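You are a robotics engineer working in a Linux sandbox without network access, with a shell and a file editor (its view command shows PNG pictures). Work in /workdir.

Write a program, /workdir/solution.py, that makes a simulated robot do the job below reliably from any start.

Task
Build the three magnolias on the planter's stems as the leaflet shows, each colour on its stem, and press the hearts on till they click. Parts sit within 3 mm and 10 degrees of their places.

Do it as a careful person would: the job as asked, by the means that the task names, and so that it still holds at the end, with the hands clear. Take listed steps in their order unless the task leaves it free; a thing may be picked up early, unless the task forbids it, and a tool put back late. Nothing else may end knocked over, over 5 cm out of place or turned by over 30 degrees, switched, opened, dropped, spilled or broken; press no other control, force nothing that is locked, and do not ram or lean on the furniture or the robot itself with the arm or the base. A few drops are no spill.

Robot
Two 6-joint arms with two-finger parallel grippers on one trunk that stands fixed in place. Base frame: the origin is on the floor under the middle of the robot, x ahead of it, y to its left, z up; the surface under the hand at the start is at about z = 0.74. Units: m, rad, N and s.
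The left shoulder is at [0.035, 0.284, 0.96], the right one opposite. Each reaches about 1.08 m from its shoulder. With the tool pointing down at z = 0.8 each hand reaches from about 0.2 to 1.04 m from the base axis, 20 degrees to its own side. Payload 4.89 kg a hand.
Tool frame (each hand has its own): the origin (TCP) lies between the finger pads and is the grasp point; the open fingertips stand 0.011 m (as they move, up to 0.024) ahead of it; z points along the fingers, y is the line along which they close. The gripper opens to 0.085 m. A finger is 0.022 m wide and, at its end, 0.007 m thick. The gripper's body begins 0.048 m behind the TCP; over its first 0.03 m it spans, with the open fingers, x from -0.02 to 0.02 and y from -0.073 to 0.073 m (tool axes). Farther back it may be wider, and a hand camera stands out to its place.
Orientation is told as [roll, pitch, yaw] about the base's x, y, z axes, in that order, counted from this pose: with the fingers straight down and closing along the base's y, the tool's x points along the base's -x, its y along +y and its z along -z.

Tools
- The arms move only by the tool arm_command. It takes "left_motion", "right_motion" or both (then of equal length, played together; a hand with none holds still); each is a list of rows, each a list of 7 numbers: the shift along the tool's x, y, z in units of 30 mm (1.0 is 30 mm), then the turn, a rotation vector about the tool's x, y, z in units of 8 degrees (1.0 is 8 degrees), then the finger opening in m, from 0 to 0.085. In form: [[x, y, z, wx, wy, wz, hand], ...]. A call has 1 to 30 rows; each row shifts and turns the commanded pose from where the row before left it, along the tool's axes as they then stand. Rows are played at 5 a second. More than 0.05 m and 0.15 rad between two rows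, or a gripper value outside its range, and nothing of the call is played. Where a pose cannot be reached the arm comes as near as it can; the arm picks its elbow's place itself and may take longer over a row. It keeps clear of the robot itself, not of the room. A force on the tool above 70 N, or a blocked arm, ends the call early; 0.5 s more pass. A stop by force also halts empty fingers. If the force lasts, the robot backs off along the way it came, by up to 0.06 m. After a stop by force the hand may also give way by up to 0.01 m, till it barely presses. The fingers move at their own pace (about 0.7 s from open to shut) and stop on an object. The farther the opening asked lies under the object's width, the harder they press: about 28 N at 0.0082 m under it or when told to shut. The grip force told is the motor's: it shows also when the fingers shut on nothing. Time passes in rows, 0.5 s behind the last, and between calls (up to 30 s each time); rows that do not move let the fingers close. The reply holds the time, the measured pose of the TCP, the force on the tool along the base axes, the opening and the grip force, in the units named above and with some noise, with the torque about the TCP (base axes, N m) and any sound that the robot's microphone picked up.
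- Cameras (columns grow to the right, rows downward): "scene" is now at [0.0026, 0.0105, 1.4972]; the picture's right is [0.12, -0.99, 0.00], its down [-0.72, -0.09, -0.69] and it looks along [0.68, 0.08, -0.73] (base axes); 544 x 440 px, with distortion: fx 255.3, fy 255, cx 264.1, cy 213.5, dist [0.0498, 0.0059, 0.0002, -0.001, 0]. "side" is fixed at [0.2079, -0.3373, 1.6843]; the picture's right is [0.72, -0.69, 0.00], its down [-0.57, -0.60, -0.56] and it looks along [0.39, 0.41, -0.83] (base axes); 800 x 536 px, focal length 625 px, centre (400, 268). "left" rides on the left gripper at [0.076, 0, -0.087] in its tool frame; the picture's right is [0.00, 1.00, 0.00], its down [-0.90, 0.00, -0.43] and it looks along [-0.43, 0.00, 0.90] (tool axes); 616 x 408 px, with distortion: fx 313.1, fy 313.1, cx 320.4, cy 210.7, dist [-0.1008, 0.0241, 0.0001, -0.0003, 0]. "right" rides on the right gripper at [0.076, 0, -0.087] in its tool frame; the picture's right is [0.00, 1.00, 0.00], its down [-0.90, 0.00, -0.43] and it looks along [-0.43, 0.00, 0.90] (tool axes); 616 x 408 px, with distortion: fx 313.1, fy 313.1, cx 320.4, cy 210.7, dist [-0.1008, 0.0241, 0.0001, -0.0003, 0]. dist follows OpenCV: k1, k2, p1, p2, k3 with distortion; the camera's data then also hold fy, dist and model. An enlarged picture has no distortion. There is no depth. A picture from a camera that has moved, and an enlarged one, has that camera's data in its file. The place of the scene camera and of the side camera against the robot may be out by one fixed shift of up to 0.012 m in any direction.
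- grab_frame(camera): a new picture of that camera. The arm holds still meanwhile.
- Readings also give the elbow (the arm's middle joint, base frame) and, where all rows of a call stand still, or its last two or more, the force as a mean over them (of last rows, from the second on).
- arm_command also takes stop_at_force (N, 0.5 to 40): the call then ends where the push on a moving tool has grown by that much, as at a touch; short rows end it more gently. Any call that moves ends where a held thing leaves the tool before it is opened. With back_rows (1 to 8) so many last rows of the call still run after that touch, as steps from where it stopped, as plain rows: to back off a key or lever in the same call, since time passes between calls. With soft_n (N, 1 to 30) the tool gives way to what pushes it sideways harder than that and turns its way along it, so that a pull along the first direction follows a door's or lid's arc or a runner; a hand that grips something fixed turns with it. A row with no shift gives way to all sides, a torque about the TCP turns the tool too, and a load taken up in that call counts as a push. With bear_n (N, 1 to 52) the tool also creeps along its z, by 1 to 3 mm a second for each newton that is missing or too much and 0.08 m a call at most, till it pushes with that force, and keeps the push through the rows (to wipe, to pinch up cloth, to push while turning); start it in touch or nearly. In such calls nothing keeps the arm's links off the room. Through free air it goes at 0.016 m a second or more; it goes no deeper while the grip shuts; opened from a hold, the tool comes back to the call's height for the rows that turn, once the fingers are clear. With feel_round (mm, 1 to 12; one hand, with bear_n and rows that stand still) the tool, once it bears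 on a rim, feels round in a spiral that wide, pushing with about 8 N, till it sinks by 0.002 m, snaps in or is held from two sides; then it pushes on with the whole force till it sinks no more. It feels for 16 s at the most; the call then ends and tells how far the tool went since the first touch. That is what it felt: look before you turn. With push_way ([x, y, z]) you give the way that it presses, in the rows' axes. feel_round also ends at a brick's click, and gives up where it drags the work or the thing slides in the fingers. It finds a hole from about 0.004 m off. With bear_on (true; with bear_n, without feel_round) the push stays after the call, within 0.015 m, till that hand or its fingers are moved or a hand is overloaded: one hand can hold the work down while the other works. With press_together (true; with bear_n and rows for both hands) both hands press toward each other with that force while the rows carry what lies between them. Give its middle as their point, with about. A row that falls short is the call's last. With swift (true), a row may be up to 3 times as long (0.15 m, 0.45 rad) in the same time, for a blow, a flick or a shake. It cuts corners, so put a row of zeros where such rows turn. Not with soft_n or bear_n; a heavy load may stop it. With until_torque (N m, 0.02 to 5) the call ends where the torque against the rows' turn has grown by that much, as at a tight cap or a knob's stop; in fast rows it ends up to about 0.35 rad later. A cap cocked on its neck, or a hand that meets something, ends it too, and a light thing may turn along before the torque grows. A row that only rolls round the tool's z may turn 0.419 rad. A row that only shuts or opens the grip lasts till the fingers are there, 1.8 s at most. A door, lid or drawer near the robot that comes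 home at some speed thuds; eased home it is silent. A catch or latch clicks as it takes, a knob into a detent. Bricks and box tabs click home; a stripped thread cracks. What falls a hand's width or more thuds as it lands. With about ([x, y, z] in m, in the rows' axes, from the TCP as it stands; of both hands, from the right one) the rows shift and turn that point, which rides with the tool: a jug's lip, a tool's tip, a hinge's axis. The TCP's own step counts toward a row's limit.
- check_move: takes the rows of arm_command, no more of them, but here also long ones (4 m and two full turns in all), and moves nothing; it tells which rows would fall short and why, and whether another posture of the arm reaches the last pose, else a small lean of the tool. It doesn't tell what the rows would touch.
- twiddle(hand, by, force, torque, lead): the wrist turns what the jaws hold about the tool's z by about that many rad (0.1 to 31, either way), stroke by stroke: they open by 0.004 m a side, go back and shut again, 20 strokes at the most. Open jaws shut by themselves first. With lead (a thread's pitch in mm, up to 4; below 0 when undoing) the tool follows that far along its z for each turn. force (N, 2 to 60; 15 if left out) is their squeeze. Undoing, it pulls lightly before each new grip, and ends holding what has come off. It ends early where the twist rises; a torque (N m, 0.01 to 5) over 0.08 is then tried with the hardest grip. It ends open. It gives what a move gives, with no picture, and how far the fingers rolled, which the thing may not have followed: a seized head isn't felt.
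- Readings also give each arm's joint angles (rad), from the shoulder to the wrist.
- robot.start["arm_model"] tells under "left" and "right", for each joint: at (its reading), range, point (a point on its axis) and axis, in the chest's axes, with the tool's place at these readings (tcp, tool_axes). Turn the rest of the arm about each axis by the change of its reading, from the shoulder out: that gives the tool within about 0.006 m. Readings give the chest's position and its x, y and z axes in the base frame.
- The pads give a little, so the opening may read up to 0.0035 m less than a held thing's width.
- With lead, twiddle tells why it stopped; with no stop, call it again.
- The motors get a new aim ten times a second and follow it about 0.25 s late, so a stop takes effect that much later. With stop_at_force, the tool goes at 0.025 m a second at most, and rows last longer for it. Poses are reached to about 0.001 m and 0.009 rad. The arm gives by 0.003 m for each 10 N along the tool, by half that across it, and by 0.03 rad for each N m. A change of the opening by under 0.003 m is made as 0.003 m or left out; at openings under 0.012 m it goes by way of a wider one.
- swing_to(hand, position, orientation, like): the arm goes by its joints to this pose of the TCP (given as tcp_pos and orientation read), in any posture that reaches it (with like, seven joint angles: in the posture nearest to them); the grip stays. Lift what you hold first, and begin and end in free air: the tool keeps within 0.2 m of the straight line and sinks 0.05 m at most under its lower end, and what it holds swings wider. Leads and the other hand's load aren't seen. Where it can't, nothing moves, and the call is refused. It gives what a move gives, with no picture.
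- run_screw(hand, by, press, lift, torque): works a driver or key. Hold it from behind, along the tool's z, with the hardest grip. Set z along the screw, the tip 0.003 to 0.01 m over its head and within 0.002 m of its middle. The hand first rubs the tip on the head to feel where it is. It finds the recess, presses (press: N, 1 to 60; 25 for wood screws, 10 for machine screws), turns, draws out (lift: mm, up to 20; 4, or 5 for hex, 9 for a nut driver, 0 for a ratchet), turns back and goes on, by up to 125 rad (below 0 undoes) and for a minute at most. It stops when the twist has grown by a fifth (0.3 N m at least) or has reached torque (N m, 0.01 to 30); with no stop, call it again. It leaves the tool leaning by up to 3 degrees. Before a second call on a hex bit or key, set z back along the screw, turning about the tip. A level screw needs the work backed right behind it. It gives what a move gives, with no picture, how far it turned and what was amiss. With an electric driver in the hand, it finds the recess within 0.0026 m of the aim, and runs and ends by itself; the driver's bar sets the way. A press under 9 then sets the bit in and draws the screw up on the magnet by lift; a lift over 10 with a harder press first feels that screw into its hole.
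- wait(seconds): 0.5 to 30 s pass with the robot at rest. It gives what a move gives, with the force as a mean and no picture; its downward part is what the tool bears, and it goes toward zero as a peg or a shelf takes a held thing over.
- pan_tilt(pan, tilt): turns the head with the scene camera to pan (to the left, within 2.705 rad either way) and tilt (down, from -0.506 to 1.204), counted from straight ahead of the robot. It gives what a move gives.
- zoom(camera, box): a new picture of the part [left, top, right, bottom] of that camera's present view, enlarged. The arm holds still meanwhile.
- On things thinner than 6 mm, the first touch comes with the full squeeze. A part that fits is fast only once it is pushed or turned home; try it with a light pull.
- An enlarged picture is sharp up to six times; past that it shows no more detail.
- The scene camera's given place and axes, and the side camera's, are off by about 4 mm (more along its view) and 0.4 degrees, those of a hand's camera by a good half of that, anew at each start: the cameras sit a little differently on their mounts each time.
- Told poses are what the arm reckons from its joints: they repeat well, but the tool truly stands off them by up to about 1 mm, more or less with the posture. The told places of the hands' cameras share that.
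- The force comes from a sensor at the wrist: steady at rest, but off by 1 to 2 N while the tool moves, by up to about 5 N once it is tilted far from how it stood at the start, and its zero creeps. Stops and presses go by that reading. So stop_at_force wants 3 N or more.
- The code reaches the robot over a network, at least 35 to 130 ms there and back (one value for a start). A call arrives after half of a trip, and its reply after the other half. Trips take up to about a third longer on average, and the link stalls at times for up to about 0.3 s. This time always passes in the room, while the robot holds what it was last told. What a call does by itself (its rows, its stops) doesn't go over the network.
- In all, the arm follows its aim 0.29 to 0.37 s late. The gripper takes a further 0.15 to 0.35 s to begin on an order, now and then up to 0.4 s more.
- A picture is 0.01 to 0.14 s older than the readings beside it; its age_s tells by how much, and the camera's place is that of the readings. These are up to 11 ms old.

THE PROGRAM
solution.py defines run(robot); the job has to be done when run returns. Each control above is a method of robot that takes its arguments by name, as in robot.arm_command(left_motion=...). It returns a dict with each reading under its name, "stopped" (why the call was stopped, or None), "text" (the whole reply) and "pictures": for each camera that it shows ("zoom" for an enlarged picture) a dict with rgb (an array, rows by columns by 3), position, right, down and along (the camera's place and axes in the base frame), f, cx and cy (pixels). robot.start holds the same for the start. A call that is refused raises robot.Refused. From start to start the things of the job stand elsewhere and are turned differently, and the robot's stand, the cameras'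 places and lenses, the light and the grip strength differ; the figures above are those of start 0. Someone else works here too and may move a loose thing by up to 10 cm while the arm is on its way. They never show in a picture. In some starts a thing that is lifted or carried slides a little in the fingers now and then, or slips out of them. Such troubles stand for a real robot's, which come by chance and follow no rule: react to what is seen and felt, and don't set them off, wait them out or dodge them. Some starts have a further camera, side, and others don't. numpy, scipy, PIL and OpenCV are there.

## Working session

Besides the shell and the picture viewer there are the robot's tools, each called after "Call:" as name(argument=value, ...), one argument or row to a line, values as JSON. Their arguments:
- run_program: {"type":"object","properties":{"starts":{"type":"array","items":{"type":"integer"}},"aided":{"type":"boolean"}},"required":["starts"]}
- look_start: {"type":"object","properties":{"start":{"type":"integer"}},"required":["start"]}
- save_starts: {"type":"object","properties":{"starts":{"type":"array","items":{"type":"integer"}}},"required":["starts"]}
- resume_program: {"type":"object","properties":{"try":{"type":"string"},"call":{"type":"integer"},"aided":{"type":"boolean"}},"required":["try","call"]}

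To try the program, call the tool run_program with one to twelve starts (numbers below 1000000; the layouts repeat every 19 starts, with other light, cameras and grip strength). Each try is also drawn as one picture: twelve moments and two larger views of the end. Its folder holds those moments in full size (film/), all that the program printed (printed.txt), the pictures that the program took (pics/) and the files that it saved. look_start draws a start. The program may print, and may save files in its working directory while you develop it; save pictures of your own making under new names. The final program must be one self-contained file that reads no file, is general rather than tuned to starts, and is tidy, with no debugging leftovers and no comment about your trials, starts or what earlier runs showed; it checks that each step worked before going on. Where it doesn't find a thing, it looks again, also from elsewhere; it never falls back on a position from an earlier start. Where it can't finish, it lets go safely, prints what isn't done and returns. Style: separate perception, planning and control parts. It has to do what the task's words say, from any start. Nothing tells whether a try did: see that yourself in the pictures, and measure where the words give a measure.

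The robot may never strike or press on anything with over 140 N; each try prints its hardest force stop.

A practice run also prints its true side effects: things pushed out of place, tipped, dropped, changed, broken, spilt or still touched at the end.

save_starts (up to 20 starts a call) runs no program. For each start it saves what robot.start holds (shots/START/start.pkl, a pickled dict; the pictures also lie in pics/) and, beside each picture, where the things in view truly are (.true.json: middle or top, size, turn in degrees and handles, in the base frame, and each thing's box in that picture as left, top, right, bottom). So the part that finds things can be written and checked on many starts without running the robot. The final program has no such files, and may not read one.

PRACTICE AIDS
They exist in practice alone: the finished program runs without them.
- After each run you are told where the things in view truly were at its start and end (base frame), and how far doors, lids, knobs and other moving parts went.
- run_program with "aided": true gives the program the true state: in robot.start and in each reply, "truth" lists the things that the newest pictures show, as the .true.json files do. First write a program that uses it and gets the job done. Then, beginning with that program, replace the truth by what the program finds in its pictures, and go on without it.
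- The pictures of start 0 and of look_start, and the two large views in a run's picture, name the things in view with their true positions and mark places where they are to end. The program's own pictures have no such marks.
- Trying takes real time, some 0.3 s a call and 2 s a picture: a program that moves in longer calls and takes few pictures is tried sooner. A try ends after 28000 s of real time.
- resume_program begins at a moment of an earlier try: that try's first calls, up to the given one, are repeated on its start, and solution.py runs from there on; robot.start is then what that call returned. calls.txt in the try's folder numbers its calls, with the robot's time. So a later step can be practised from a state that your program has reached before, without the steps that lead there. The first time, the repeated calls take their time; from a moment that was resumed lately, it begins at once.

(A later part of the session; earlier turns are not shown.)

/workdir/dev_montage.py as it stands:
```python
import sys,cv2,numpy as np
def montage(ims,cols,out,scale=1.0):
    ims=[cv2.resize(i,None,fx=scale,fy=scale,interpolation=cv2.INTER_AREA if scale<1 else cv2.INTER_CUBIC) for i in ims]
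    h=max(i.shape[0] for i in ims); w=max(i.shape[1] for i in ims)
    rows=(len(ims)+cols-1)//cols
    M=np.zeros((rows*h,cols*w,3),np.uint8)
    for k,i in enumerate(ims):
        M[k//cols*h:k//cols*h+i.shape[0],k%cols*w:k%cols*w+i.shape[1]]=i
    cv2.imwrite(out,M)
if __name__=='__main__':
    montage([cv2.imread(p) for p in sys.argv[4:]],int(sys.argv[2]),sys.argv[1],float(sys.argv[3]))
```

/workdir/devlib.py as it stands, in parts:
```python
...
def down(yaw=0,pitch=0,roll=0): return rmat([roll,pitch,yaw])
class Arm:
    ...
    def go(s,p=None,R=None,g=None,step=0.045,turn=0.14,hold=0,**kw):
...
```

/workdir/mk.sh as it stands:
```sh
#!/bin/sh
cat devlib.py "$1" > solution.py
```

Call:
resume_program(
  try="runs/005_start0",
  call=91,
  aided=true,
)

```text
start 0: the program ran to its end; ended at 162 s after 52 calls; force stops 0; side effects: none; picture: runs/007_start0/film.png
truly, at the start (base frame, m): mirrored planter middle [0.707, 0.149, 0.847], turned -76.0 degrees; leaf trio middle [0.571, 0.527, 0.746], turned -90.0 degrees; large petal ring middle [0.596, -0.305, 0.751], turned 93.0 degrees; small petal ring middle [0.54, 0.257, 0.754], turned 19.0 degrees; leaf trio middle [0.739, -0.131, 0.746], turned -50.0 degrees; large petal ring middle [0.618, 0.39, 0.751], turned -166.0 degrees; small petal ring middle [0.717, -0.291, 0.754], turned 77.0 degrees; leaf trio middle [0.796, 0.399, 0.746], turned -14.0 degrees; large petal ring middle [0.715, 0.569, 0.751], turned -157.0 degrees; small petal ring middle [0.539, -0.158, 0.754], turned -81.0 degrees; flower heart middle [0.494, 0.436, 0.748], turned -94.0 degrees; flower heart middle [0.502, 0.051, 0.748], turned 172.0 degrees; flower heart middle [0.51, 0.012, 0.748], turned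 -153.0 degrees; rhinestone trim spool middle [1.05, -0.3, 0.768], turned -90.0 degrees
truly, at the end (base frame, m): mirrored planter middle [0.707, 0.149, 0.847], turned -76.0 degrees; leaf trio middle [0.571, 0.527, 0.746], turned -90.0 degrees; large petal ring middle [0.596, -0.305, 0.751], turned 93.0 degrees; small petal ring middle [0.709, 0.15, 0.948], turned 19.0 degrees; leaf trio middle [0.739, -0.131, 0.746], turned -50.0 degrees; large petal ring middle [0.707, 0.149, 0.933], turned -166.0 degrees; small petal ring middle [0.717, -0.291, 0.754], turned 77.0 degrees; leaf trio middle [0.719, 0.146, 0.916], turned -15.0 degrees; large petal ring middle [0.715, 0.569, 0.751], turned -157.0 degrees; small petal ring middle [0.539, -0.158, 0.754], turned -81.0 degrees; flower heart middle [0.494, 0.436, 0.748], turned -94.0 degrees; flower heart middle [0.707, 0.149, 0.957], turned 111.0 degrees; flower heart middle [0.51, 0.012, 0.748], turned -153.0 degrees; magnolia leaflet middle [0.98, 0.214, 0.873], turned -89.0 degrees; rhinestone trim spool middle [1.05, -0.3, 0.768], turned -90.0 degrees
.3] gap 0.0156 27.9  
[]
left go [0.7066 0.149  0.983 ] -> [0.7052 0.1502 0.984 ] [-0.1 -0.2  0.4] F [0.4, -0.3, 1.1] gap 0.0156 28.1  
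[]
left go [0.7066 0.149  0.9818] -> [0.7054 0.1503 0.9831] [-0.1 -0.2  0.4] F [0.1, -0.3, 0.9] gap 0.0156 27.6  
[]
left go [0.7066 0.149  0.9806] -> [0.7051 0.1503 0.9822] [-0.1 -0.2  0.4] F [0.4, -0.4, 1.5] gap 0.0156 28.0  
[]
left go [0.7066 0.149  0.9794] -> [0.7054 0.1502 0.9814] [-0.1 -0.3  0.4] F [1.1, -0.9, 2.3] gap 0.0156 27.8  
[]
left go [0.7066 0.149  0.9782] -> [0.706  0.1496 0.9805] [-0.2 -0.4  0.4] F [2.2, -1.4, 3.3] gap 0.0156 28.1  
[]
left go [0.7066 0.149  0.977 ] -> [0.706  0.1497 0.9802] [-0.3 -0.6  0.4] F [4.0, -2.9, 4.9] gap 0.0156 27.9  
[]
left go [0.7066 0.149  0.9758] -> [0.7059 0.1496 0.9776] [-0.3 -0.5  0.4] F [4.5, -3.6, 1.6] gap 0.0156 28.5  
[]
left go [0.7066 0.149  0.9746] -> [0.7058 0.1496 0.9771] [-0.3 -0.6  0.4] F [4.5, -3.0, 3.6] gap 0.0156 27.9  
[]
left go [0.7066 0.149  0.9734] -> [0.7061 0.1497 0.977 ] [-0.3 -0.6  0.4] F [4.8, -2.8, 4.2] gap 0.0156 27.7  
[]
left go [0.7066 0.149  0.9722] -> [0.7061 0.1497 0.977 ] [-0.3 -0.6  0.4] F [3.8, -2.7, 6.4] gap 0.0156 27.5  
[]
left go [0.7066 0.149  0.971 ] -> [0.7067 0.1496 0.976 ] [-0.2 -0.7  0.4] F [4.0, -2.8, 8.6] gap 0.0156 27.8  
['heard: snap']
left go [0.7066 0.149  0.9698] -> [0.7067 0.1496 0.9759] [-0.3 -0.5  0.4] F [2.3, -2.4, 9.9] gap 0.0156 27.4  
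[]
left go [0.7066 0.149  0.9686] -> [0.7065 0.1496 0.9758] [-0.2 -0.6  0.4] F [1.8, -2.2, 12.3] gap 0.0156 28.4  
[]
left go [0.7066 0.149  0.9674] -> [0.7065 0.1496 0.9756] [-0.2 -0.6  0.4] F [1.7, -2.3, 13.7] gap 0.0156 27.2  
[]
   T mirrored planter [0.707, 0.149, 0.847] -76.0 0 [0.74, 0.954]
   T small petal ring [0.709, 0.15, 0.948] 19.0 0 [0.934, 0.963]
   T large petal ring [0.707, 0.149, 0.933] -166.0 0 [0.922, 0.945]
   T leaf trio [0.719, 0.146, 0.916] -15.0 0 [0.91, 0.922]
   T flower heart [0.707, 0.149, 0.957] 110.0 1 [0.946, 0.968]
left go [0.7066 0.149  0.9674] -> [0.7066 0.1495 0.9753] [-0.2 -0.6  0.4] F [0.1, -0.3, -0.1] gap 0.0245 0.1  
left go [0.7066 0.149  1.0174] -> [0.7053 0.1505 1.0191] [-0.3 -0.2  0.4] F [0.7, -0.1, -0.3] gap 0.0245 0.1  
   T mirrored planter [0.707, 0.149, 0.847] -76.0 0 [0.74, 0.954]
   T small petal ring [0.709, 0.15, 0.948] 19.0 0 [0.934, 0.963]
   T large petal ring [0.707, 0.149, 0.933] -166.0 0 [0.922, 0.945]
   T leaf trio [0.719, 0.146, 0.916] -15.0 0 [0.91, 0.922]
   T flower heart [0.707, 0.149, 0.957] 111.0 0 [0.946, 0.968]
```

```bash
cd /workdir; cut -c1-170 runs/007*/printed.txt | grep -v 'planter\|petal\|leaf\|^\[\]' | tail -n +8; P=runs/007_start0/pics; F=$(ls $P/*zoom.png | tail -7); python3 dev_montage.py v/a.png 4 0.75 $F
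```

```text
left go [0.488  0.056  0.7658] -> [0.4881 0.0556 0.7662] [  0.2 -45.2  -7.8] F [-0.3, 0.7, 1.8] gap 0.024 0.0  
left go [0.488  0.056  0.7658] -> [0.4881 0.0557 0.7662] [  0.2 -45.2  -7.8] F [-0.4, 0.6, 1.8] gap 0.0156 27.7  
left go [0.488  0.056  0.8458] -> [0.4872 0.0562 0.8457] [  0.2 -45.1  -7.8] F [-0.3, 0.2, 0.6] gap 0.0156 27.9  
left go [0.52 0.13 0.86] -> [0.5199 0.1296 0.8599] [ 0.3 -0.1 89.7] F [0.4, -0.9, 0.1] gap 0.0156 27.4  
left go [0.5169 0.1476 0.8161] -> [0.5172 0.1472 0.8172] [ 0.4 44.9 99.8] F [-0.1, 0.5, 1.3] gap 0.0156 28.5  
   T flower heart [0.52, 0.13, 0.801] 108.0 0 [0.79, 0.812]
left go [0.5169 0.1476 0.7711] -> [0.5169 0.147  0.7715] [ 0.4 44.9 99.8] F [0.2, 0.5, 0.7] gap 0.0156 27.5  
left go [0.5169 0.1476 0.7631] -> [0.5171 0.1472 0.7664] [ 0.5 44.8 99.8] F [0.6, 0.8, 1.7] gap 0.0156 27.8 stopped in row 8 (left hand): the force on the tool changed by
   T flower heart [0.52, 0.129, 0.751] 108.0 0 [0.74, 0.762]
left go [0.5171 0.1472 0.7664] -> [0.5171 0.1472 0.7664] [ 0.5 44.8 99.8] F [0.5, 1.0, 1.0] gap 0.0304 0.1  
left go [0.5171 0.1472 0.8164] -> [0.5166 0.1473 0.8164] [ 0.3 44.9 99.8] F [-0.4, 0.2, -0.4] gap 0.0304 0.2  
   T flower heart [0.52, 0.129, 0.751] 108.0 0 [0.74, 0.762]
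left go [0.52  0.129 0.82 ] -> [0.5195 0.1294 0.82  ] [-0.1 -0.3  0.3] F [-0.6, 0.2, -0.1] gap 0.0245 0.0  
left go [0.52   0.129  0.7693] -> [0.5194 0.1295 0.7695] [-0.1 -0.2  0.4] F [0.9, 0.0, 0.3] gap 0.0245 0.1  
left go [0.52   0.129  0.7693] -> [0.5194 0.1295 0.7696] [-0.1 -0.2  0.4] F [0.7, 0.1, 0.2] gap 0.0156 27.6  
left go [0.52  0.129 1.02 ] -> [0.5183 0.1301 1.02  ] [-0.1 -0.2  0.4] F [1.3, 0.1, -0.3] gap 0.0156 27.6  
left go [0.7072 0.149  1.02  ] -> [0.7058 0.15   1.0219] [-0.1 -0.2  0.4] F [-0.8, -0.5, 0.4] gap 0.0156 28.0  
left go [0.7066 0.149  0.9866] -> [0.705  0.1501 0.9882] [-0.1 -0.3  0.4] F [-0.3, -0.3, -0.2] gap 0.0156 27.8  
   T flower heart [0.705, 0.15, 0.969] 108.0 0 [0.958, 0.98]
left go [0.7066 0.149  0.9854] -> [0.7054 0.1502 0.9867] [-0.1 -0.2  0.4] F [0.1, 0.0, -0.1] gap 0.0156 28.2  
left go [0.7066 0.149  0.9842] -> [0.7052 0.1503 0.9859] [-0.1 -0.2  0.4] F [0.2, 0.0, 0.3] gap 0.0156 27.9  
left go [0.7066 0.149  0.983 ] -> [0.7052 0.1502 0.984 ] [-0.1 -0.2  0.4] F [0.4, -0.3, 1.1] gap 0.0156 28.1  
left go [0.7066 0.149  0.9818] -> [0.7054 0.1503 0.9831] [-0.1 -0.2  0.4] F [0.1, -0.3, 0.9] gap 0.0156 27.6  
left go [0.7066 0.149  0.9806] -> [0.7051 0.1503 0.9822] [-0.1 -0.2  0.4] F [0.4, -0.4, 1.5] gap 0.0156 28.0  
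left go [0.7066 0.149  0.9794] -> [0.7054 0.1502 0.9814] [-0.1 -0.3  0.4] F [1.1, -0.9, 2.3] gap 0.0156 27.8  
left go [0.7066 0.149  0.9782] -> [0.706  0.1496 0.9805] [-0.2 -0.4  0.4] F [2.2, -1.4, 3.3] gap 0.0156 28.1  
left go [0.7066 0.149  0.977 ] -> [0.706  0.1497 0.9802] [-0.3 -0.6  0.4] F [4.0, -2.9, 4.9] gap 0.0156 27.9  
left go [0.7066 0.149  0.9758] -> [0.7059 0.1496 0.9776] [-0.3 -0.5  0.4] F [4.5, -3.6, 1.6] gap 0.0156 28.5  
left go [0.7066 0.149  0.9746] -> [0.7058 0.1496 0.9771] [-0.3 -0.6  0.4] F [4.5, -3.0, 3.6] gap 0.0156 27.9  
left go [0.7066 0.149  0.9734] -> [0.7061 0.1497 0.977 ] [-0.3 -0.6  0.4] F [4.8, -2.8, 4.2] gap 0.0156 27.7  
left go [0.7066 0.149  0.9722] -> [0.7061 0.1497 0.977 ] [-0.3 -0.6  0.4] F [3.8, -2.7, 6.4] gap 0.0156 27.5  
left go [0.7066 0.149  0.971 ] -> [0.7067 0.1496 0.976 ] [-0.2 -0.7  0.4] F [4.0, -2.8, 8.6] gap 0.0156 27.8  
['heard: snap']
left go [0.7066 0.149  0.9698] -> [0.7067 0.1496 0.9759] [-0.3 -0.5  0.4] F [2.3, -2.4, 9.9] gap 0.0156 27.4  
left go [0.7066 0.149  0.9686] -> [0.7065 0.1496 0.9758] [-0.2 -0.6  0.4] F [1.8, -2.2, 12.3] gap 0.0156 28.4  
left go [0.7066 0.149  0.9674] -> [0.7065 0.1496 0.9756] [-0.2 -0.6  0.4] F [1.7, -2.3, 13.7] gap 0.0156 27.2  
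   T flower heart [0.707, 0.149, 0.957] 110.0 1 [0.946, 0.968]
left go [0.7066 0.149  0.9674] -> [0.7066 0.1495 0.9753] [-0.2 -0.6  0.4] F [0.1, -0.3, -0.1] gap 0.0245 0.1  
left go [0.7066 0.149  1.0174] -> [0.7053 0.1505 1.0191] [-0.3 -0.2  0.4] F [0.7, -0.1, -0.3] gap 0.0245 0.1  
   T flower heart [0.707, 0.149, 0.957] 111.0 0 [0.946, 0.968]
```

View /workdir/v/a.png

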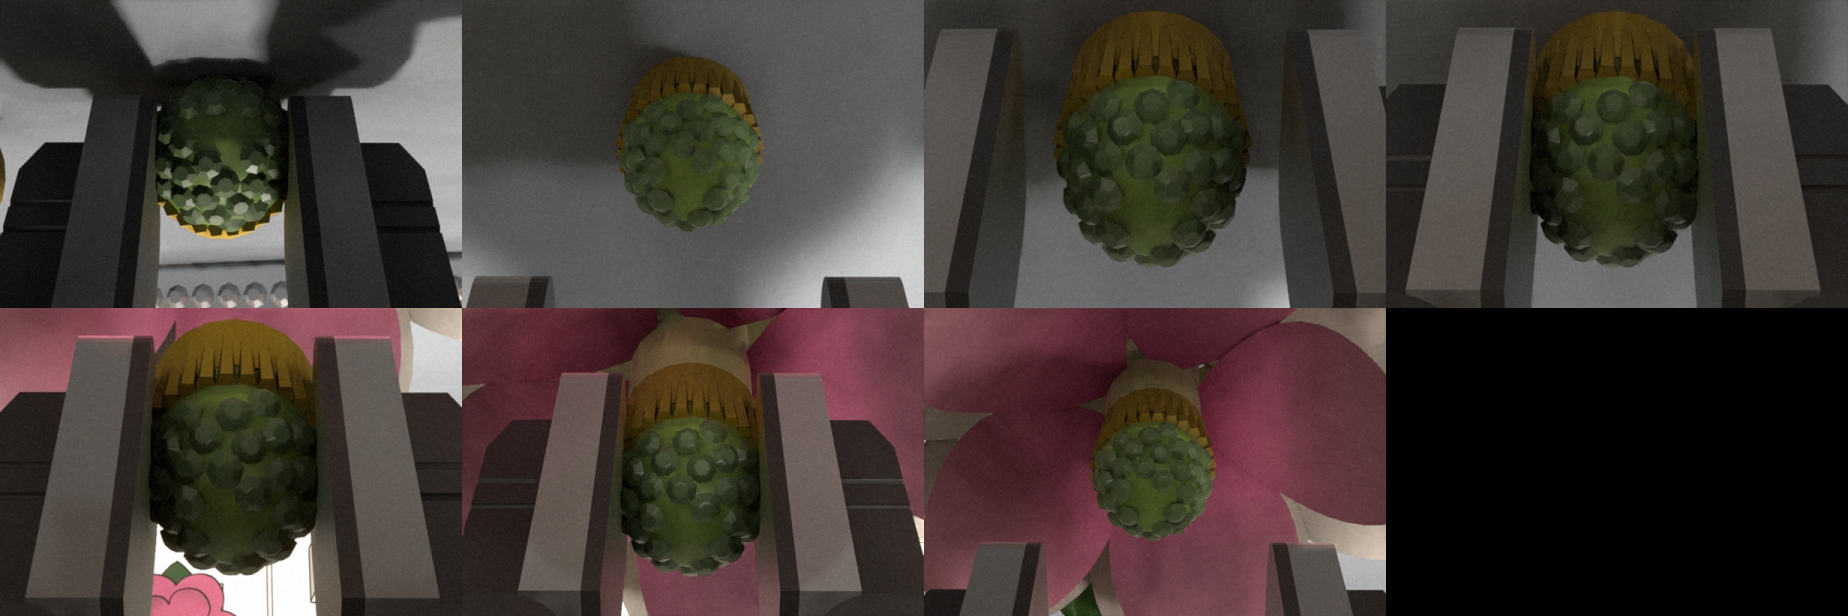

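```bash
cd /workdir; mkdir -p src; cat > src/a_head.py <<'E'
"""Build three magnolias on the planter's stems, as the leaflet shows.

The file has five parts: the kit's data, geometry, perception, planning and control; the job
at the end puts them together. Lengths are in metres, angles in radians, places in the base frame.
"""
from dataclasses import dataclass, field

import cv2
import numpy as np
from scipy import ndimage
from scipy.spatial.transform import Rotation

MM = 0.001
DEG = np.pi / 180
UP = np.array([0.0, 0.0, 1.0])

E
cat > src/c_geom.py <<'E'
# ======================================================================================
# Geometry
# ======================================================================================
# A tool pose is six numbers: the TCP, a lean (a level rotation vector) and a yaw. The yaw is not
# wrapped, so that poses can be interpolated without crossing the wrist's stop.

FINGERS_DOWN = np.diag([-1.0, 1.0, -1.0])


def heading(angle):
    return np.array([np.cos(angle), np.sin(angle), 0.0])


def wrap(angle, period=2 * np.pi):
    return (angle + period / 2) % period - period / 2


def unit(vector):
    return vector / np.linalg.norm(vector, axis=-1, keepdims=True)


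def spacing(a, b):
    """Level distance between two places."""
    return float(np.hypot(a[0] - b[0], a[1] - b[1]))


def turn_about_z(angle):
    return Rotation.from_rotvec(np.multiply.outer(angle, UP)).as_matrix()


def tool_axes(pose):
    """The tool's axes, as the columns of a matrix, for one pose or for many."""
    pose = np.asarray(pose)
    lean = np.stack([pose[..., 3], pose[..., 4], 0 * pose[..., 3]], -1)
    return Rotation.from_rotvec(lean).as_matrix() @ turn_about_z(pose[..., 5]) @ FINGERS_DOWN


def pose_of(tcp, axes, near_yaw):
    """The pose with these tool axes whose yaw lies nearest to near_yaw."""
    hinge = np.cross(-UP, axes[:, 2])
    lean = hinge / np.sinc(np.arccos(np.clip(-axes[2, 2], -1, 1)) / np.pi)
    level = Rotation.from_rotvec(-lean).as_matrix() @ axes @ FINGERS_DOWN
    return np.r_[tcp, lean[:2], near_yaw + wrap(np.arctan2(level[1, 0], level[0, 0]) - near_yaw)]


def pose_at(point, yaw, pitch=0.0, in_tool=(0, 0, 0), roll=0.0):
    """The pose that brings the tool's point in_tool to point.

    A negative pitch points the fingers along the yaw's heading; the camera then lies behind them.
    """
    lean = pitch * heading(yaw + np.pi / 2) + roll * heading(yaw)
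    pose = np.r_[point, lean[:2], yaw]
    pose[:3] -= tool_axes(pose) @ np.asarray(in_tool)
    return pose


def shifted(pose, shift):
    return np.r_[pose[:3] + shift, pose[3:]]


def between(waypoints, step, turn):
    """Poses along straight legs through the waypoints, at most step and turn apart."""
    poses = []
    for a, b in zip(waypoints[:-1], waypoints[1:]):
        change = b - a
        turned = np.linalg.norm(change[3:5]) + abs(change[5])
        count = int(np.ceil(max(np.linalg.norm(change[:3]) / step, turned / turn, 1)))
        poses.extend(a + change * k / count for k in range(1, count + 1))
    return np.array(poses)


class View:
    """A picture together with its camera."""

    def __init__(self, picture, correction=(0, 0, 0)):
        self.rgb = picture["rgb"]
        self.position = np.asarray(picture["position"], float) + correction
        self.axes = np.array([picture["right"], picture["down"], picture["along"]], float)
        self.focal = np.array([picture["f"], picture.get("fy") or picture["f"]])
        self.centre = np.array([picture["cx"], picture["cy"]])
        distortion = picture.get("dist")
        self.distortion = np.zeros(5) if distortion is None else np.asarray(distortion, float)
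        self.size = np.array(self.rgb.shape[1::-1])

    def project(self, points):
        """Pixels (column, row) of points; those that the lens cannot see land far outside."""
        local = (np.asarray(points) - self.position) @ self.axes.T
        flat = local[..., :2] / np.maximum(local[..., 2:], 1e-3)
        x, y = np.clip(flat[..., 0], -2, 2), np.clip(flat[..., 1], -2, 2)
        k1, k2, p1, p2, k3 = self.distortion
        r2 = x * x + y * y
        radial = 1 + r2 * (k1 + r2 * (k2 + r2 * k3))
        bent = np.stack([x * radial + 2 * p1 * x * y + p2 * (r2 + 2 * x * x),
                         y * radial + p1 * (r2 + 2 * y * y) + 2 * p2 * x * y], -1)
        return bent * self.focal + self.centre

    def ray(self, pixel):
        flat = cv2.undistortPoints(((np.asarray(pixel, float) - self.centre) / self.focal).reshape(1, 1, 2),
                                   np.eye(3), self.distortion).ravel()
        return unit(np.r_[flat, 1.0] @ self.axes)

    def on_level(self, pixel, height):
        """The point at this height that the pixel shows."""
        ray = self.ray(pixel)
        return self.position + ray * (height - self.position[2]) / ray[2]

    def inside(self, pixels, margin=0):
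        return np.all((pixels >= margin) & (pixels <= self.size - 1 - margin), axis=-1)

    def scale_at(self, point):
        """Pixels per metre at the point's distance."""
        return self.focal[0] / ((np.asarray(point) - self.position) @ self.axes[2])


E
cat > src/e_kin.py <<'E'
class Reach:
    """One arm's inverse kinematics, in the elbow-up posture that it starts in."""

    ELBOW_RESERVE = 5 * MM
    WRIST_RANGE = 166 * DEG

    def __init__(self, model, chest):
        points, side = np.array(model["point"]) + chest, np.array(model["axis"][1])
        planar = points - np.outer(points @ side, side)
        tcp, fingers = np.array(model["tcp"]) + chest, np.array(model["tool_axes"][2])
        self.shoulder = np.r_[points[0, :2], points[1, 2]]
        self.upper_arm = np.linalg.norm(planar[3] - planar[1])
        self.forearm = np.linalg.norm(planar[4] - planar[3])
        self.offset = (points[5] - points[0]) @ side
        self.wrist_link = abs((points[6] - points[5]) @ model["axis"][5])
        self.tool_length = (tcp - points[5]) @ fingers

    def bearing(self, points):
        """Heading of the arm's plane when the wrist is over these points."""
        level = np.asarray(points)[..., :2] - self.shoulder[:2]
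        radius = np.maximum(np.linalg.norm(level, axis=-1), 2 * abs(self.offset))
        return np.arctan2(level[..., 1], level[..., 0]) - np.arcsin(self.offset / radius)

    def solve(self, poses, axes):
        """For many poses: the reach to spare (below zero: out of reach), and the joints' places."""
        fingers = axes[:, :, 2]
        wrist = poses[:, :3] - self.tool_length * fingers
        bearing = self.bearing(wrist)
        side = np.stack([-np.sin(bearing), np.cos(bearing), 0 * bearing], 1)
        link = unit(np.cross(fingers, side))
        knuckle = wrist - self.wrist_link * link
        forearm_end = knuckle - self.offset * side
        span = np.linalg.norm(forearm_end - self.shoulder, axis=1)
        along = (forearm_end - self.shoulder) / span[:, None]
        ahead = (span ** 2 + self.upper_arm ** 2 - self.forearm ** 2) / (2 * span)
        rise = np.sqrt(np.maximum(self.upper_arm ** 2 - ahead ** 2, 0))
        elbow = self.shoulder + ahead[:, None] * along + rise[:, None] * np.cross(along, side)
        roll = np.arctan2(-np.sum(axes[:, :, 1] * link, 1), -np.sum(axes[:, :, 0] * link, 1))
        roll = poses[:, 5] - bearing + wrap(roll - poses[:, 5] + bearing)
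        usable = (abs(roll) < self.WRIST_RANGE) & (abs(np.sum(fingers * side, 1)) < 0.85) & (span > 0.28)
        spare = np.where(usable, self.upper_arm + self.forearm - self.ELBOW_RESERVE - span, -1.0)
        return spare, (wrist, knuckle, forearm_end, elbow)
E
python3 - <<'E'
import pickle,numpy as np
src=open('/workdir/src/a_head.py').read()+open('/workdir/src/c_geom.py').read()+open('/workdir/src/e_kin.py').read()
exec(src)
d=pickle.load(open('/workdir/shots/0/start.pkl','rb'))
for h in ('left','right'):
    K=Reach(d['arm_model'][h],np.array(d['chest position']));print(K.__dict__)
    p=np.r_[d[h+'_tcp_pos'],0,0,0.][None]
    print(K.solve(p,tool_axes(p)),d[h+'_elbow'],K.bearing(p[0]))
q=pose_at([0.5,0,1],2.5,0.4,roll=0.2);print(q,pose_of(q[:3],tool_axes(q),2.0))
print(tool_axes(pose_at([0,0,0],0,-0.3))[:,2])
E
cat > e6.py <<'E'
def run(robot):
    L=Arm(robot,'left');Rr=Arm(robot,'right')
    L.go([L.p[0],L.p[1],1.10],down());Rr.go([0.45,-0.55,1.10],down())
    for x,y in ((0.52,0.18),(0.79,0.18),(0.79,0.52),(0.52,0.52)):
        L.go([x,y,1.10]);r=robot.grab_frame(camera='left');print('TRUTH',r['truth'])
    for x,y in ((0.52,-0.18),(0.79,-0.18)):
        Rr.go([x,y,1.10]);r=robot.grab_frame(camera='right');print('TRUTH',r['truth'])
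E
./mk.sh e6.py
```

```text
{'shoulder': array([0.06  , 0.4201, 0.9598]), 'upper_arm': np.float64(0.4249952493570184), 'forearm': np.float64(0.39200999975879236), 'offset': np.float64(-0.13394836), 'wrist_link': np.float64(0.09999677), 'tool_length': np.float64(0.24203137)}
(array([0.31786067]), (array([[0.525     , 0.1964    , 1.25223137]]), array([[0.42672432, 0.21487283, 1.25223137]]), array([[0.45146917, 0.34651574, 1.25223137]]), array([[0.08855361, 0.41473279, 1.383801  ]]))) [0.0871, 0.4081, 1.384] -0.18580145863595504
{'shoulder': array([ 0.06  , -0.4199,  0.9598]), 'upper_arm': np.float64(0.42497175171099794), 'forearm': np.float64(0.3920537072570538), 'offset': np.float64(0.13399794), 'wrist_link': np.float64(0.10006078), 'tool_length': np.float64(0.24204161999999996)}
(array([0.2268807]), (array([[ 0.6695    , -0.2861    ,  1.24774162]]), array([[ 0.56943923, -0.2860675 ,  1.24774162]]), array([[ 0.56939571, -0.42006544,  1.24774162]]), array([[ 0.19463089, -0.41994372,  1.36288251]]))) [0.1951, -0.4131, 1.363] -0.0003247695812567952
[ 0.5         0.          1.         -0.39961758 -0.20076302  2.5       ] [ 0.5         0.          1.         -0.39961758 -0.20076302  2.5       ]
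[ 2.95520207e-01 -1.80953938e-17 -9.55336489e-01]
```

Call:
run_program(
  starts=[20,21,22,23,24,25,26,27,28,29,30,31],
  aided=true,
)

```text
start 20: the program ran to its end; ended at 19 s after 14 calls; force stops 0; side effects: none; picture: runs/008_start20/film.png
truly, at the start (base frame, m): mirrored planter middle [0.848, 0.165, 0.847], turned -95.0 degrees; leaf trio middle [0.649, 0.558, 0.746], turned -73.0 degrees; large petal ring middle [0.622, -0.283, 0.751], turned -108.0 degrees; small petal ring middle [0.674, 0.234, 0.754], turned 62.0 degrees; leaf trio middle [0.752, -0.082, 0.746], turned -38.0 degrees; large petal ring middle [0.67, 0.377, 0.751], turned -50.0 degrees; small petal ring middle [0.768, -0.307, 0.754], turned -124.0 degrees; leaf trio middle [0.842, 0.438, 0.746], turned 25.0 degrees; large petal ring middle [0.839, 0.598, 0.751], turned 160.0 degrees; small petal ring middle [0.613, -0.141, 0.754], turned -78.0 degrees; flower heart middle [0.6, -0.066, 0.748], turned 4.0 degrees; flower heart middle [0.762, 0.04, 0.748], turned 11.0 degrees; flower heart middle [0.759, 0.161, 0.748], turned -153.0 degrees
truly, at the end (base frame, m): mirrored planter middle [0.848, 0.165, 0.847], turned -95.0 degrees; leaf trio middle [0.649, 0.558, 0.746], turned -73.0 degrees; large petal ring middle [0.622, -0.283, 0.751], turned -108.0 degrees; small petal ring middle [0.674, 0.234, 0.754], turned 62.0 degrees; leaf trio middle [0.752, -0.082, 0.746], turned -38.0 degrees; large petal ring middle [0.67, 0.377, 0.751], turned -50.0 degrees; small petal ring middle [0.768, -0.307, 0.754], turned -124.0 degrees; leaf trio middle [0.842, 0.438, 0.746], turned 25.0 degrees; large petal ring middle [0.839, 0.598, 0.751], turned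 160.0 degrees; small petal ring middle [0.613, -0.141, 0.754], turned -78.0 degrees; flower heart middle [0.6, -0.066, 0.748], turned 4.0 degrees; flower heart middle [0.762, 0.04, 0.748], turned 11.0 degrees; flower heart middle [0.759, 0.161, 0.748], turned -153.0 degrees
.029], 'yaw': -78.0, 'tilt': 0, 'foot_top_z': [0.74, 0.769]}, {'name': 'flower heart', 'centre': [0.6, -0.066, 0.748], 'size': [0.016, 0.016, 0.022], 'yaw': 4.0, 'tilt': 90, 'foot_top_z': [0.74, 0.756]}, {'name': 'flower heart', 'centre': [0.762, 0.04, 0.748], 'size': [0.016, 0.016, 0.022], 'yaw': 11.0, 'tilt': 90, 'foot_top_z': [0.74, 0.756]}, {'name': 'flower heart', 'centre': [0.759, 0.161, 0.748], 'size': [0.016, 0.016, 0.022], 'yaw': -153.0, 'tilt': 90, 'foot_top_z': [0.74, 0.756]}]
right go [ 0.79 -0.18  1.1 ] -> [ 0.7904 -0.1798  1.0998] [0.  0.1 0. ] F [-0.2, 0.3, -1.0] gap 0.0853 0.0  
TRUTH [{'name': 'mirrored planter', 'centre': [0.848, 0.165, 0.847], 'size': [0.32, 0.08, 0.214], 'yaw': -95.0, 'tilt': 0, 'foot_top_z': [0.74, 0.954]}, {'name': 'leaf trio', 'centre': [0.649, 0.558, 0.746], 'size': [0.092, 0.101, 0.012], 'yaw': -73.0, 'tilt': 0, 'foot_top_z': [0.74, 0.752]}, {'name': 'large petal ring', 'centre': [0.622, -0.283, 0.751], 'size': [0.106, 0.096, 0.023], 'yaw': -108.0, 'tilt': 0, 'foot_top_z': [0.74, 0.763]}, {'name': 'small petal ring', 'centre': [0.674, 0.234, 0.754], 'size': [0.073, 0.075, 0.029], 'yaw': 62.0, 'tilt': 0, 'foot_top_z': [0.74, 0.769]}, {'name': 'leaf trio', 'centre': [0.752, -0.082, 0.746], 'size': [0.092, 0.101, 0.012], 'yaw': -38.0, 'tilt': 0, 'foot_top_z': [0.74, 0.752]}, {'name': 'large petal ring', 'centre': [0.67, 0.377, 0.751], 'size': [0.106, 0.096, 0.023], 'yaw': -50.0, 'tilt': 0, 'foot_top_z': [0.74, 0.763]}, {'name': 'small petal ring', 'centre': [0.768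, -0.307, 0.754], 'size': [0.073, 0.075, 0.029], 'yaw': -124.0, 'tilt': 0, 'foot_top_z': [0.74, 0.769]}, {'name': 'leaf trio', 'centre': [0.842, 0.438, 0.746], 'size': [0.092, 0.101, 0.012], 'yaw': 25.0, 'tilt': 0, 'foot_top_z': [0.74, 0.752]}, {'name': 'large petal ring', 'centre': [0.839, 0.598, 0.751], 'size': [0.106, 0.096, 0.023], 'yaw': 160.0, 'tilt': 0, 'foot_top_z': [0.74, 0.763]}, {'name': 'small petal ring', 'centre': [0.613, -0.141, 0.754], 'size': [0.073, 0.075, 0.029], 'yaw': -78.0, 'tilt': 0, 'foot_top_z': [0.74, 0.769]}, {'name': 'flower heart', 'centre': [0.6, -0.066, 0.748], 'size': [0.016, 0.016, 0.022], 'yaw': 4.0, 'tilt': 90, 'foot_top_z': [0.74, 0.756]}, {'name': 'flower heart', 'centre': [0.762, 0.04, 0.748], 'size': [0.016, 0.016, 0.022], 'yaw': 11.0, 'tilt': 90, 'foot_top_z': [0.74, 0.756]}, {'name': 'flower heart', 'centre': [0.759, 0.161, 0.748], 'size': [0.016, 0.016, 0.022], 'yaw': -153.0, 'tilt': 90, 'foot_top_z': [0.74, 0.756]}]

start 21: the program ran to its end; ended at 18 s after 14 calls; force stops 0; side effects: none; picture: runs/008_start21/film.png
truly, at the start (base frame, m): mirrored planter middle [0.82, 0.263, 0.847], turned -88.0 degrees; leaf trio middle [0.633, 0.635, 0.746], turned -84.0 degrees; large petal ring middle [0.646, -0.131, 0.751], turned -23.0 degrees; small petal ring middle [0.583, 0.25, 0.754], turned 65.0 degrees; leaf trio middle [0.81, -0.035, 0.746], turned -58.0 degrees; large petal ring middle [0.619, 0.491, 0.751], turned 15.0 degrees; small petal ring middle [0.786, -0.187, 0.754], turned -143.0 degrees; leaf trio middle [0.913, 0.514, 0.746], turned -33.0 degrees; large petal ring middle [0.77, 0.646, 0.751], turned 86.0 degrees; small petal ring middle [0.666, 0.049, 0.754], turned 102.0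 degrees; flower heart middle [0.56, 0.349, 0.748], turned 126.0 degrees; flower heart middle [0.661, 0.388, 0.748], turned 174.0 degrees; flower heart middle [0.628, -0.026, 0.748], turned -115.0 degrees
truly, at the end (base frame, m): mirrored planter middle [0.82, 0.263, 0.847], turned -88.0 degrees; leaf trio middle [0.633, 0.635, 0.746], turned -84.0 degrees; large petal ring middle [0.646, -0.131, 0.751], turned -23.0 degrees; small petal ring middle [0.583, 0.25, 0.754], turned 65.0 degrees; leaf trio middle [0.81, -0.035, 0.746], turned -58.0 degrees; large petal ring middle [0.619, 0.491, 0.751], turned 15.0 degrees; small petal ring middle [0.786, -0.187, 0.754], turned -143.0 degrees; leaf trio middle [0.913, 0.514, 0.746], turned -33.0 degrees; large petal ring middle [0.77, 0.646, 0.751], turned 86.0 degrees; small petal ring middle [0.666, 0.049, 0.754], turned 102.0 degrees; flower heart middle [0.56, 0.349, 0.748], turned 126.0 degrees; flower heart middle [0.661, 0.388, 0.748], turned 174.0 degrees; flower heart middle [0.628, -0.026, 0.748], turned -115.0 degrees
9], 'yaw': 102.0, 'tilt': 0, 'foot_top_z': [0.74, 0.769]}, {'name': 'flower heart', 'centre': [0.56, 0.349, 0.748], 'size': [0.016, 0.016, 0.022], 'yaw': 126.0, 'tilt': 90, 'foot_top_z': [0.74, 0.756]}, {'name': 'flower heart', 'centre': [0.661, 0.388, 0.748], 'size': [0.016, 0.016, 0.022], 'yaw': 174.0, 'tilt': 90, 'foot_top_z': [0.74, 0.756]}, {'name': 'flower heart', 'centre': [0.628, -0.026, 0.748], 'size': [0.016, 0.016, 0.022], 'yaw': -115.0, 'tilt': 90, 'foot_top_z': [0.74, 0.756]}]
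right go [ 0.79 -0.18  1.1 ] -> [ 0.79   -0.1807  1.0993] [0.  0.1 0. ] F [0.3, -0.2, 0.4] gap 0.0852 0.1  
TRUTH [{'name': 'mirrored planter', 'centre': [0.82, 0.263, 0.847], 'size': [0.32, 0.08, 0.214], 'yaw': -88.0, 'tilt': 0, 'foot_top_z': [0.74, 0.954]}, {'name': 'leaf trio', 'centre': [0.633, 0.635, 0.746], 'size': [0.092, 0.101, 0.012], 'yaw': -84.0, 'tilt': 0, 'foot_top_z': [0.74, 0.752]}, {'name': 'large petal ring', 'centre': [0.646, -0.131, 0.751], 'size': [0.106, 0.096, 0.023], 'yaw': -23.0, 'tilt': 0, 'foot_top_z': [0.74, 0.763]}, {'name': 'small petal ring', 'centre': [0.583, 0.25, 0.754], 'size': [0.073, 0.075, 0.029], 'yaw': 65.0, 'tilt': 0, 'foot_top_z': [0.74, 0.769]}, {'name': 'leaf trio', 'centre': [0.81, -0.035, 0.746], 'size': [0.092, 0.101, 0.012], 'yaw': -58.0, 'tilt': 0, 'foot_top_z': [0.74, 0.752]}, {'name': 'large petal ring', 'centre': [0.619, 0.491, 0.751], 'size': [0.106, 0.096, 0.023], 'yaw': 15.0, 'tilt': 0, 'foot_top_z': [0.74, 0.763]}, {'name': 'small petal ring', 'centre': [0.786, -0.187, 0.754], 'size': [0.073, 0.075, 0.029], 'yaw': -143.0, 'tilt': 0, 'foot_top_z': [0.74, 0.769]}, {'name': 'leaf trio', 'centre': [0.913, 0.514, 0.746], 'size': [0.092, 0.101, 0.012], 'yaw': -33.0, 'tilt': 0, 'foot_top_z': [0.74, 0.752]}, {'name': 'large petal ring', 'centre': [0.77, 0.646, 0.751], 'size': [0.106, 0.096, 0.023], 'yaw': 86.0, 'tilt': 0, 'foot_top_z': [0.74, 0.763]}, {'name': 'small petal ring', 'centre': [0.666, 0.049, 0.754], 'size': [0.073, 0.075, 0.029], 'yaw': 102.0, 'tilt': 0, 'foot_top_z': [0.74, 0.769]}, {'name': 'flower heart', 'centre': [0.56, 0.349, 0.748], 'size': [0.016, 0.016, 0.022], 'yaw': 126.0, 'tilt': 90, 'foot_top_z': [0.74, 0.756]}, {'name': 'flower heart', 'centre': [0.661, 0.388, 0.748], 'size': [0.016, 0.016, 0.022],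 'yaw': 174.0, 'tilt': 90, 'foot_top_z': [0.74, 0.756]}, {'name': 'flower heart', 'centre': [0.628, -0.026, 0.748], 'size': [0.016, 0.016, 0.022], 'yaw': -115.0, 'tilt': 90, 'foot_top_z': [0.74, 0.756]}]

start 22: the program ran to its end; ended at 19 s after 14 calls; force stops 0; side effects: none; picture: runs/008_start22/film.png
truly, at the start (base frame, m): mirrored planter middle [0.69, 0.2, 0.847], turned -90.0 degrees; leaf trio middle [0.526, 0.587, 0.746], turned -105.0 degrees; large petal ring middle [0.548, -0.164, 0.751], turned -170.0 degrees; small petal ring middle [0.469, 0.17, 0.754], turned 60.0 degrees; leaf trio middle [0.764, -0.076, 0.746], turned -15.0 degrees; large petal ring middle [0.511, 0.44, 0.751], turned -21.0 degrees; small petal ring middle [0.712, -0.247, 0.754], turned 154.0 degrees; leaf trio middle [0.676, 0.459, 0.746], turned -23.0 degrees; large petal ring middle [0.704, 0.61, 0.751], turned -23.0 degrees; small petal ring middle [0.573, -0.027, 0.754], turned -119.0 degrees; flower heart middle [0.611, 0.161, 0.748], turned 133.0 degrees; flower heart middle [0.776, 0.301, 0.748], turned -49.0 degrees; flower heart middle [0.536, 0.315, 0.748], turned -133.0 degrees; magnolia leaflet middle [0.911, 0.269, 0.873], turned -90.0 degrees
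truly, at the end (base frame, m): mirrored planter middle [0.69, 0.2, 0.847], turned -90.0 degrees; leaf trio middle [0.526, 0.587, 0.746], turned -105.0 degrees; large petal ring middle [0.548, -0.164, 0.751], turned -170.0 degrees; small petal ring middle [0.469, 0.17, 0.754], turned 60.0 degrees; leaf trio middle [0.764, -0.076, 0.746], turned -15.0 degrees; large petal ring middle [0.511, 0.44, 0.751], turned -21.0 degrees; small petal ring middle [0.712, -0.247, 0.754], turned 154.0 degrees; leaf trio middle [0.676, 0.459, 0.746], turned -23.0 degrees; large petal ring middle [0.704, 0.61, 0.751], turned -23.0 degrees; small petal ring middle [0.573, -0.027, 0.754], turned -119.0 degrees; flower heart middle [0.611, 0.161, 0.748], turned 133.0 degrees; flower heart middle [0.776, 0.301, 0.748], turned -49.0 degrees; flower heart middle [0.536, 0.315, 0.748], turned -133.0 degrees; rhinestone trim spool middle [1.0, -0.25, 0.768], turned -90.0 degrees
133.0, 'tilt': 90, 'foot_top_z': [0.74, 0.756]}, {'name': 'flower heart', 'centre': [0.776, 0.301, 0.748], 'size': [0.016, 0.016, 0.022], 'yaw': -49.0, 'tilt': 90, 'foot_top_z': [0.74, 0.756]}, {'name': 'flower heart', 'centre': [0.536, 0.315, 0.748], 'size': [0.016, 0.016, 0.022], 'yaw': -133.0, 'tilt': 90, 'foot_top_z': [0.74, 0.756]}]
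right go [ 0.79 -0.18  1.1 ] -> [ 0.7905 -0.1801  1.0998] [0.1 0.  0. ] F [-0.2, -0.7, 0.2] gap 0.0852 0.0  
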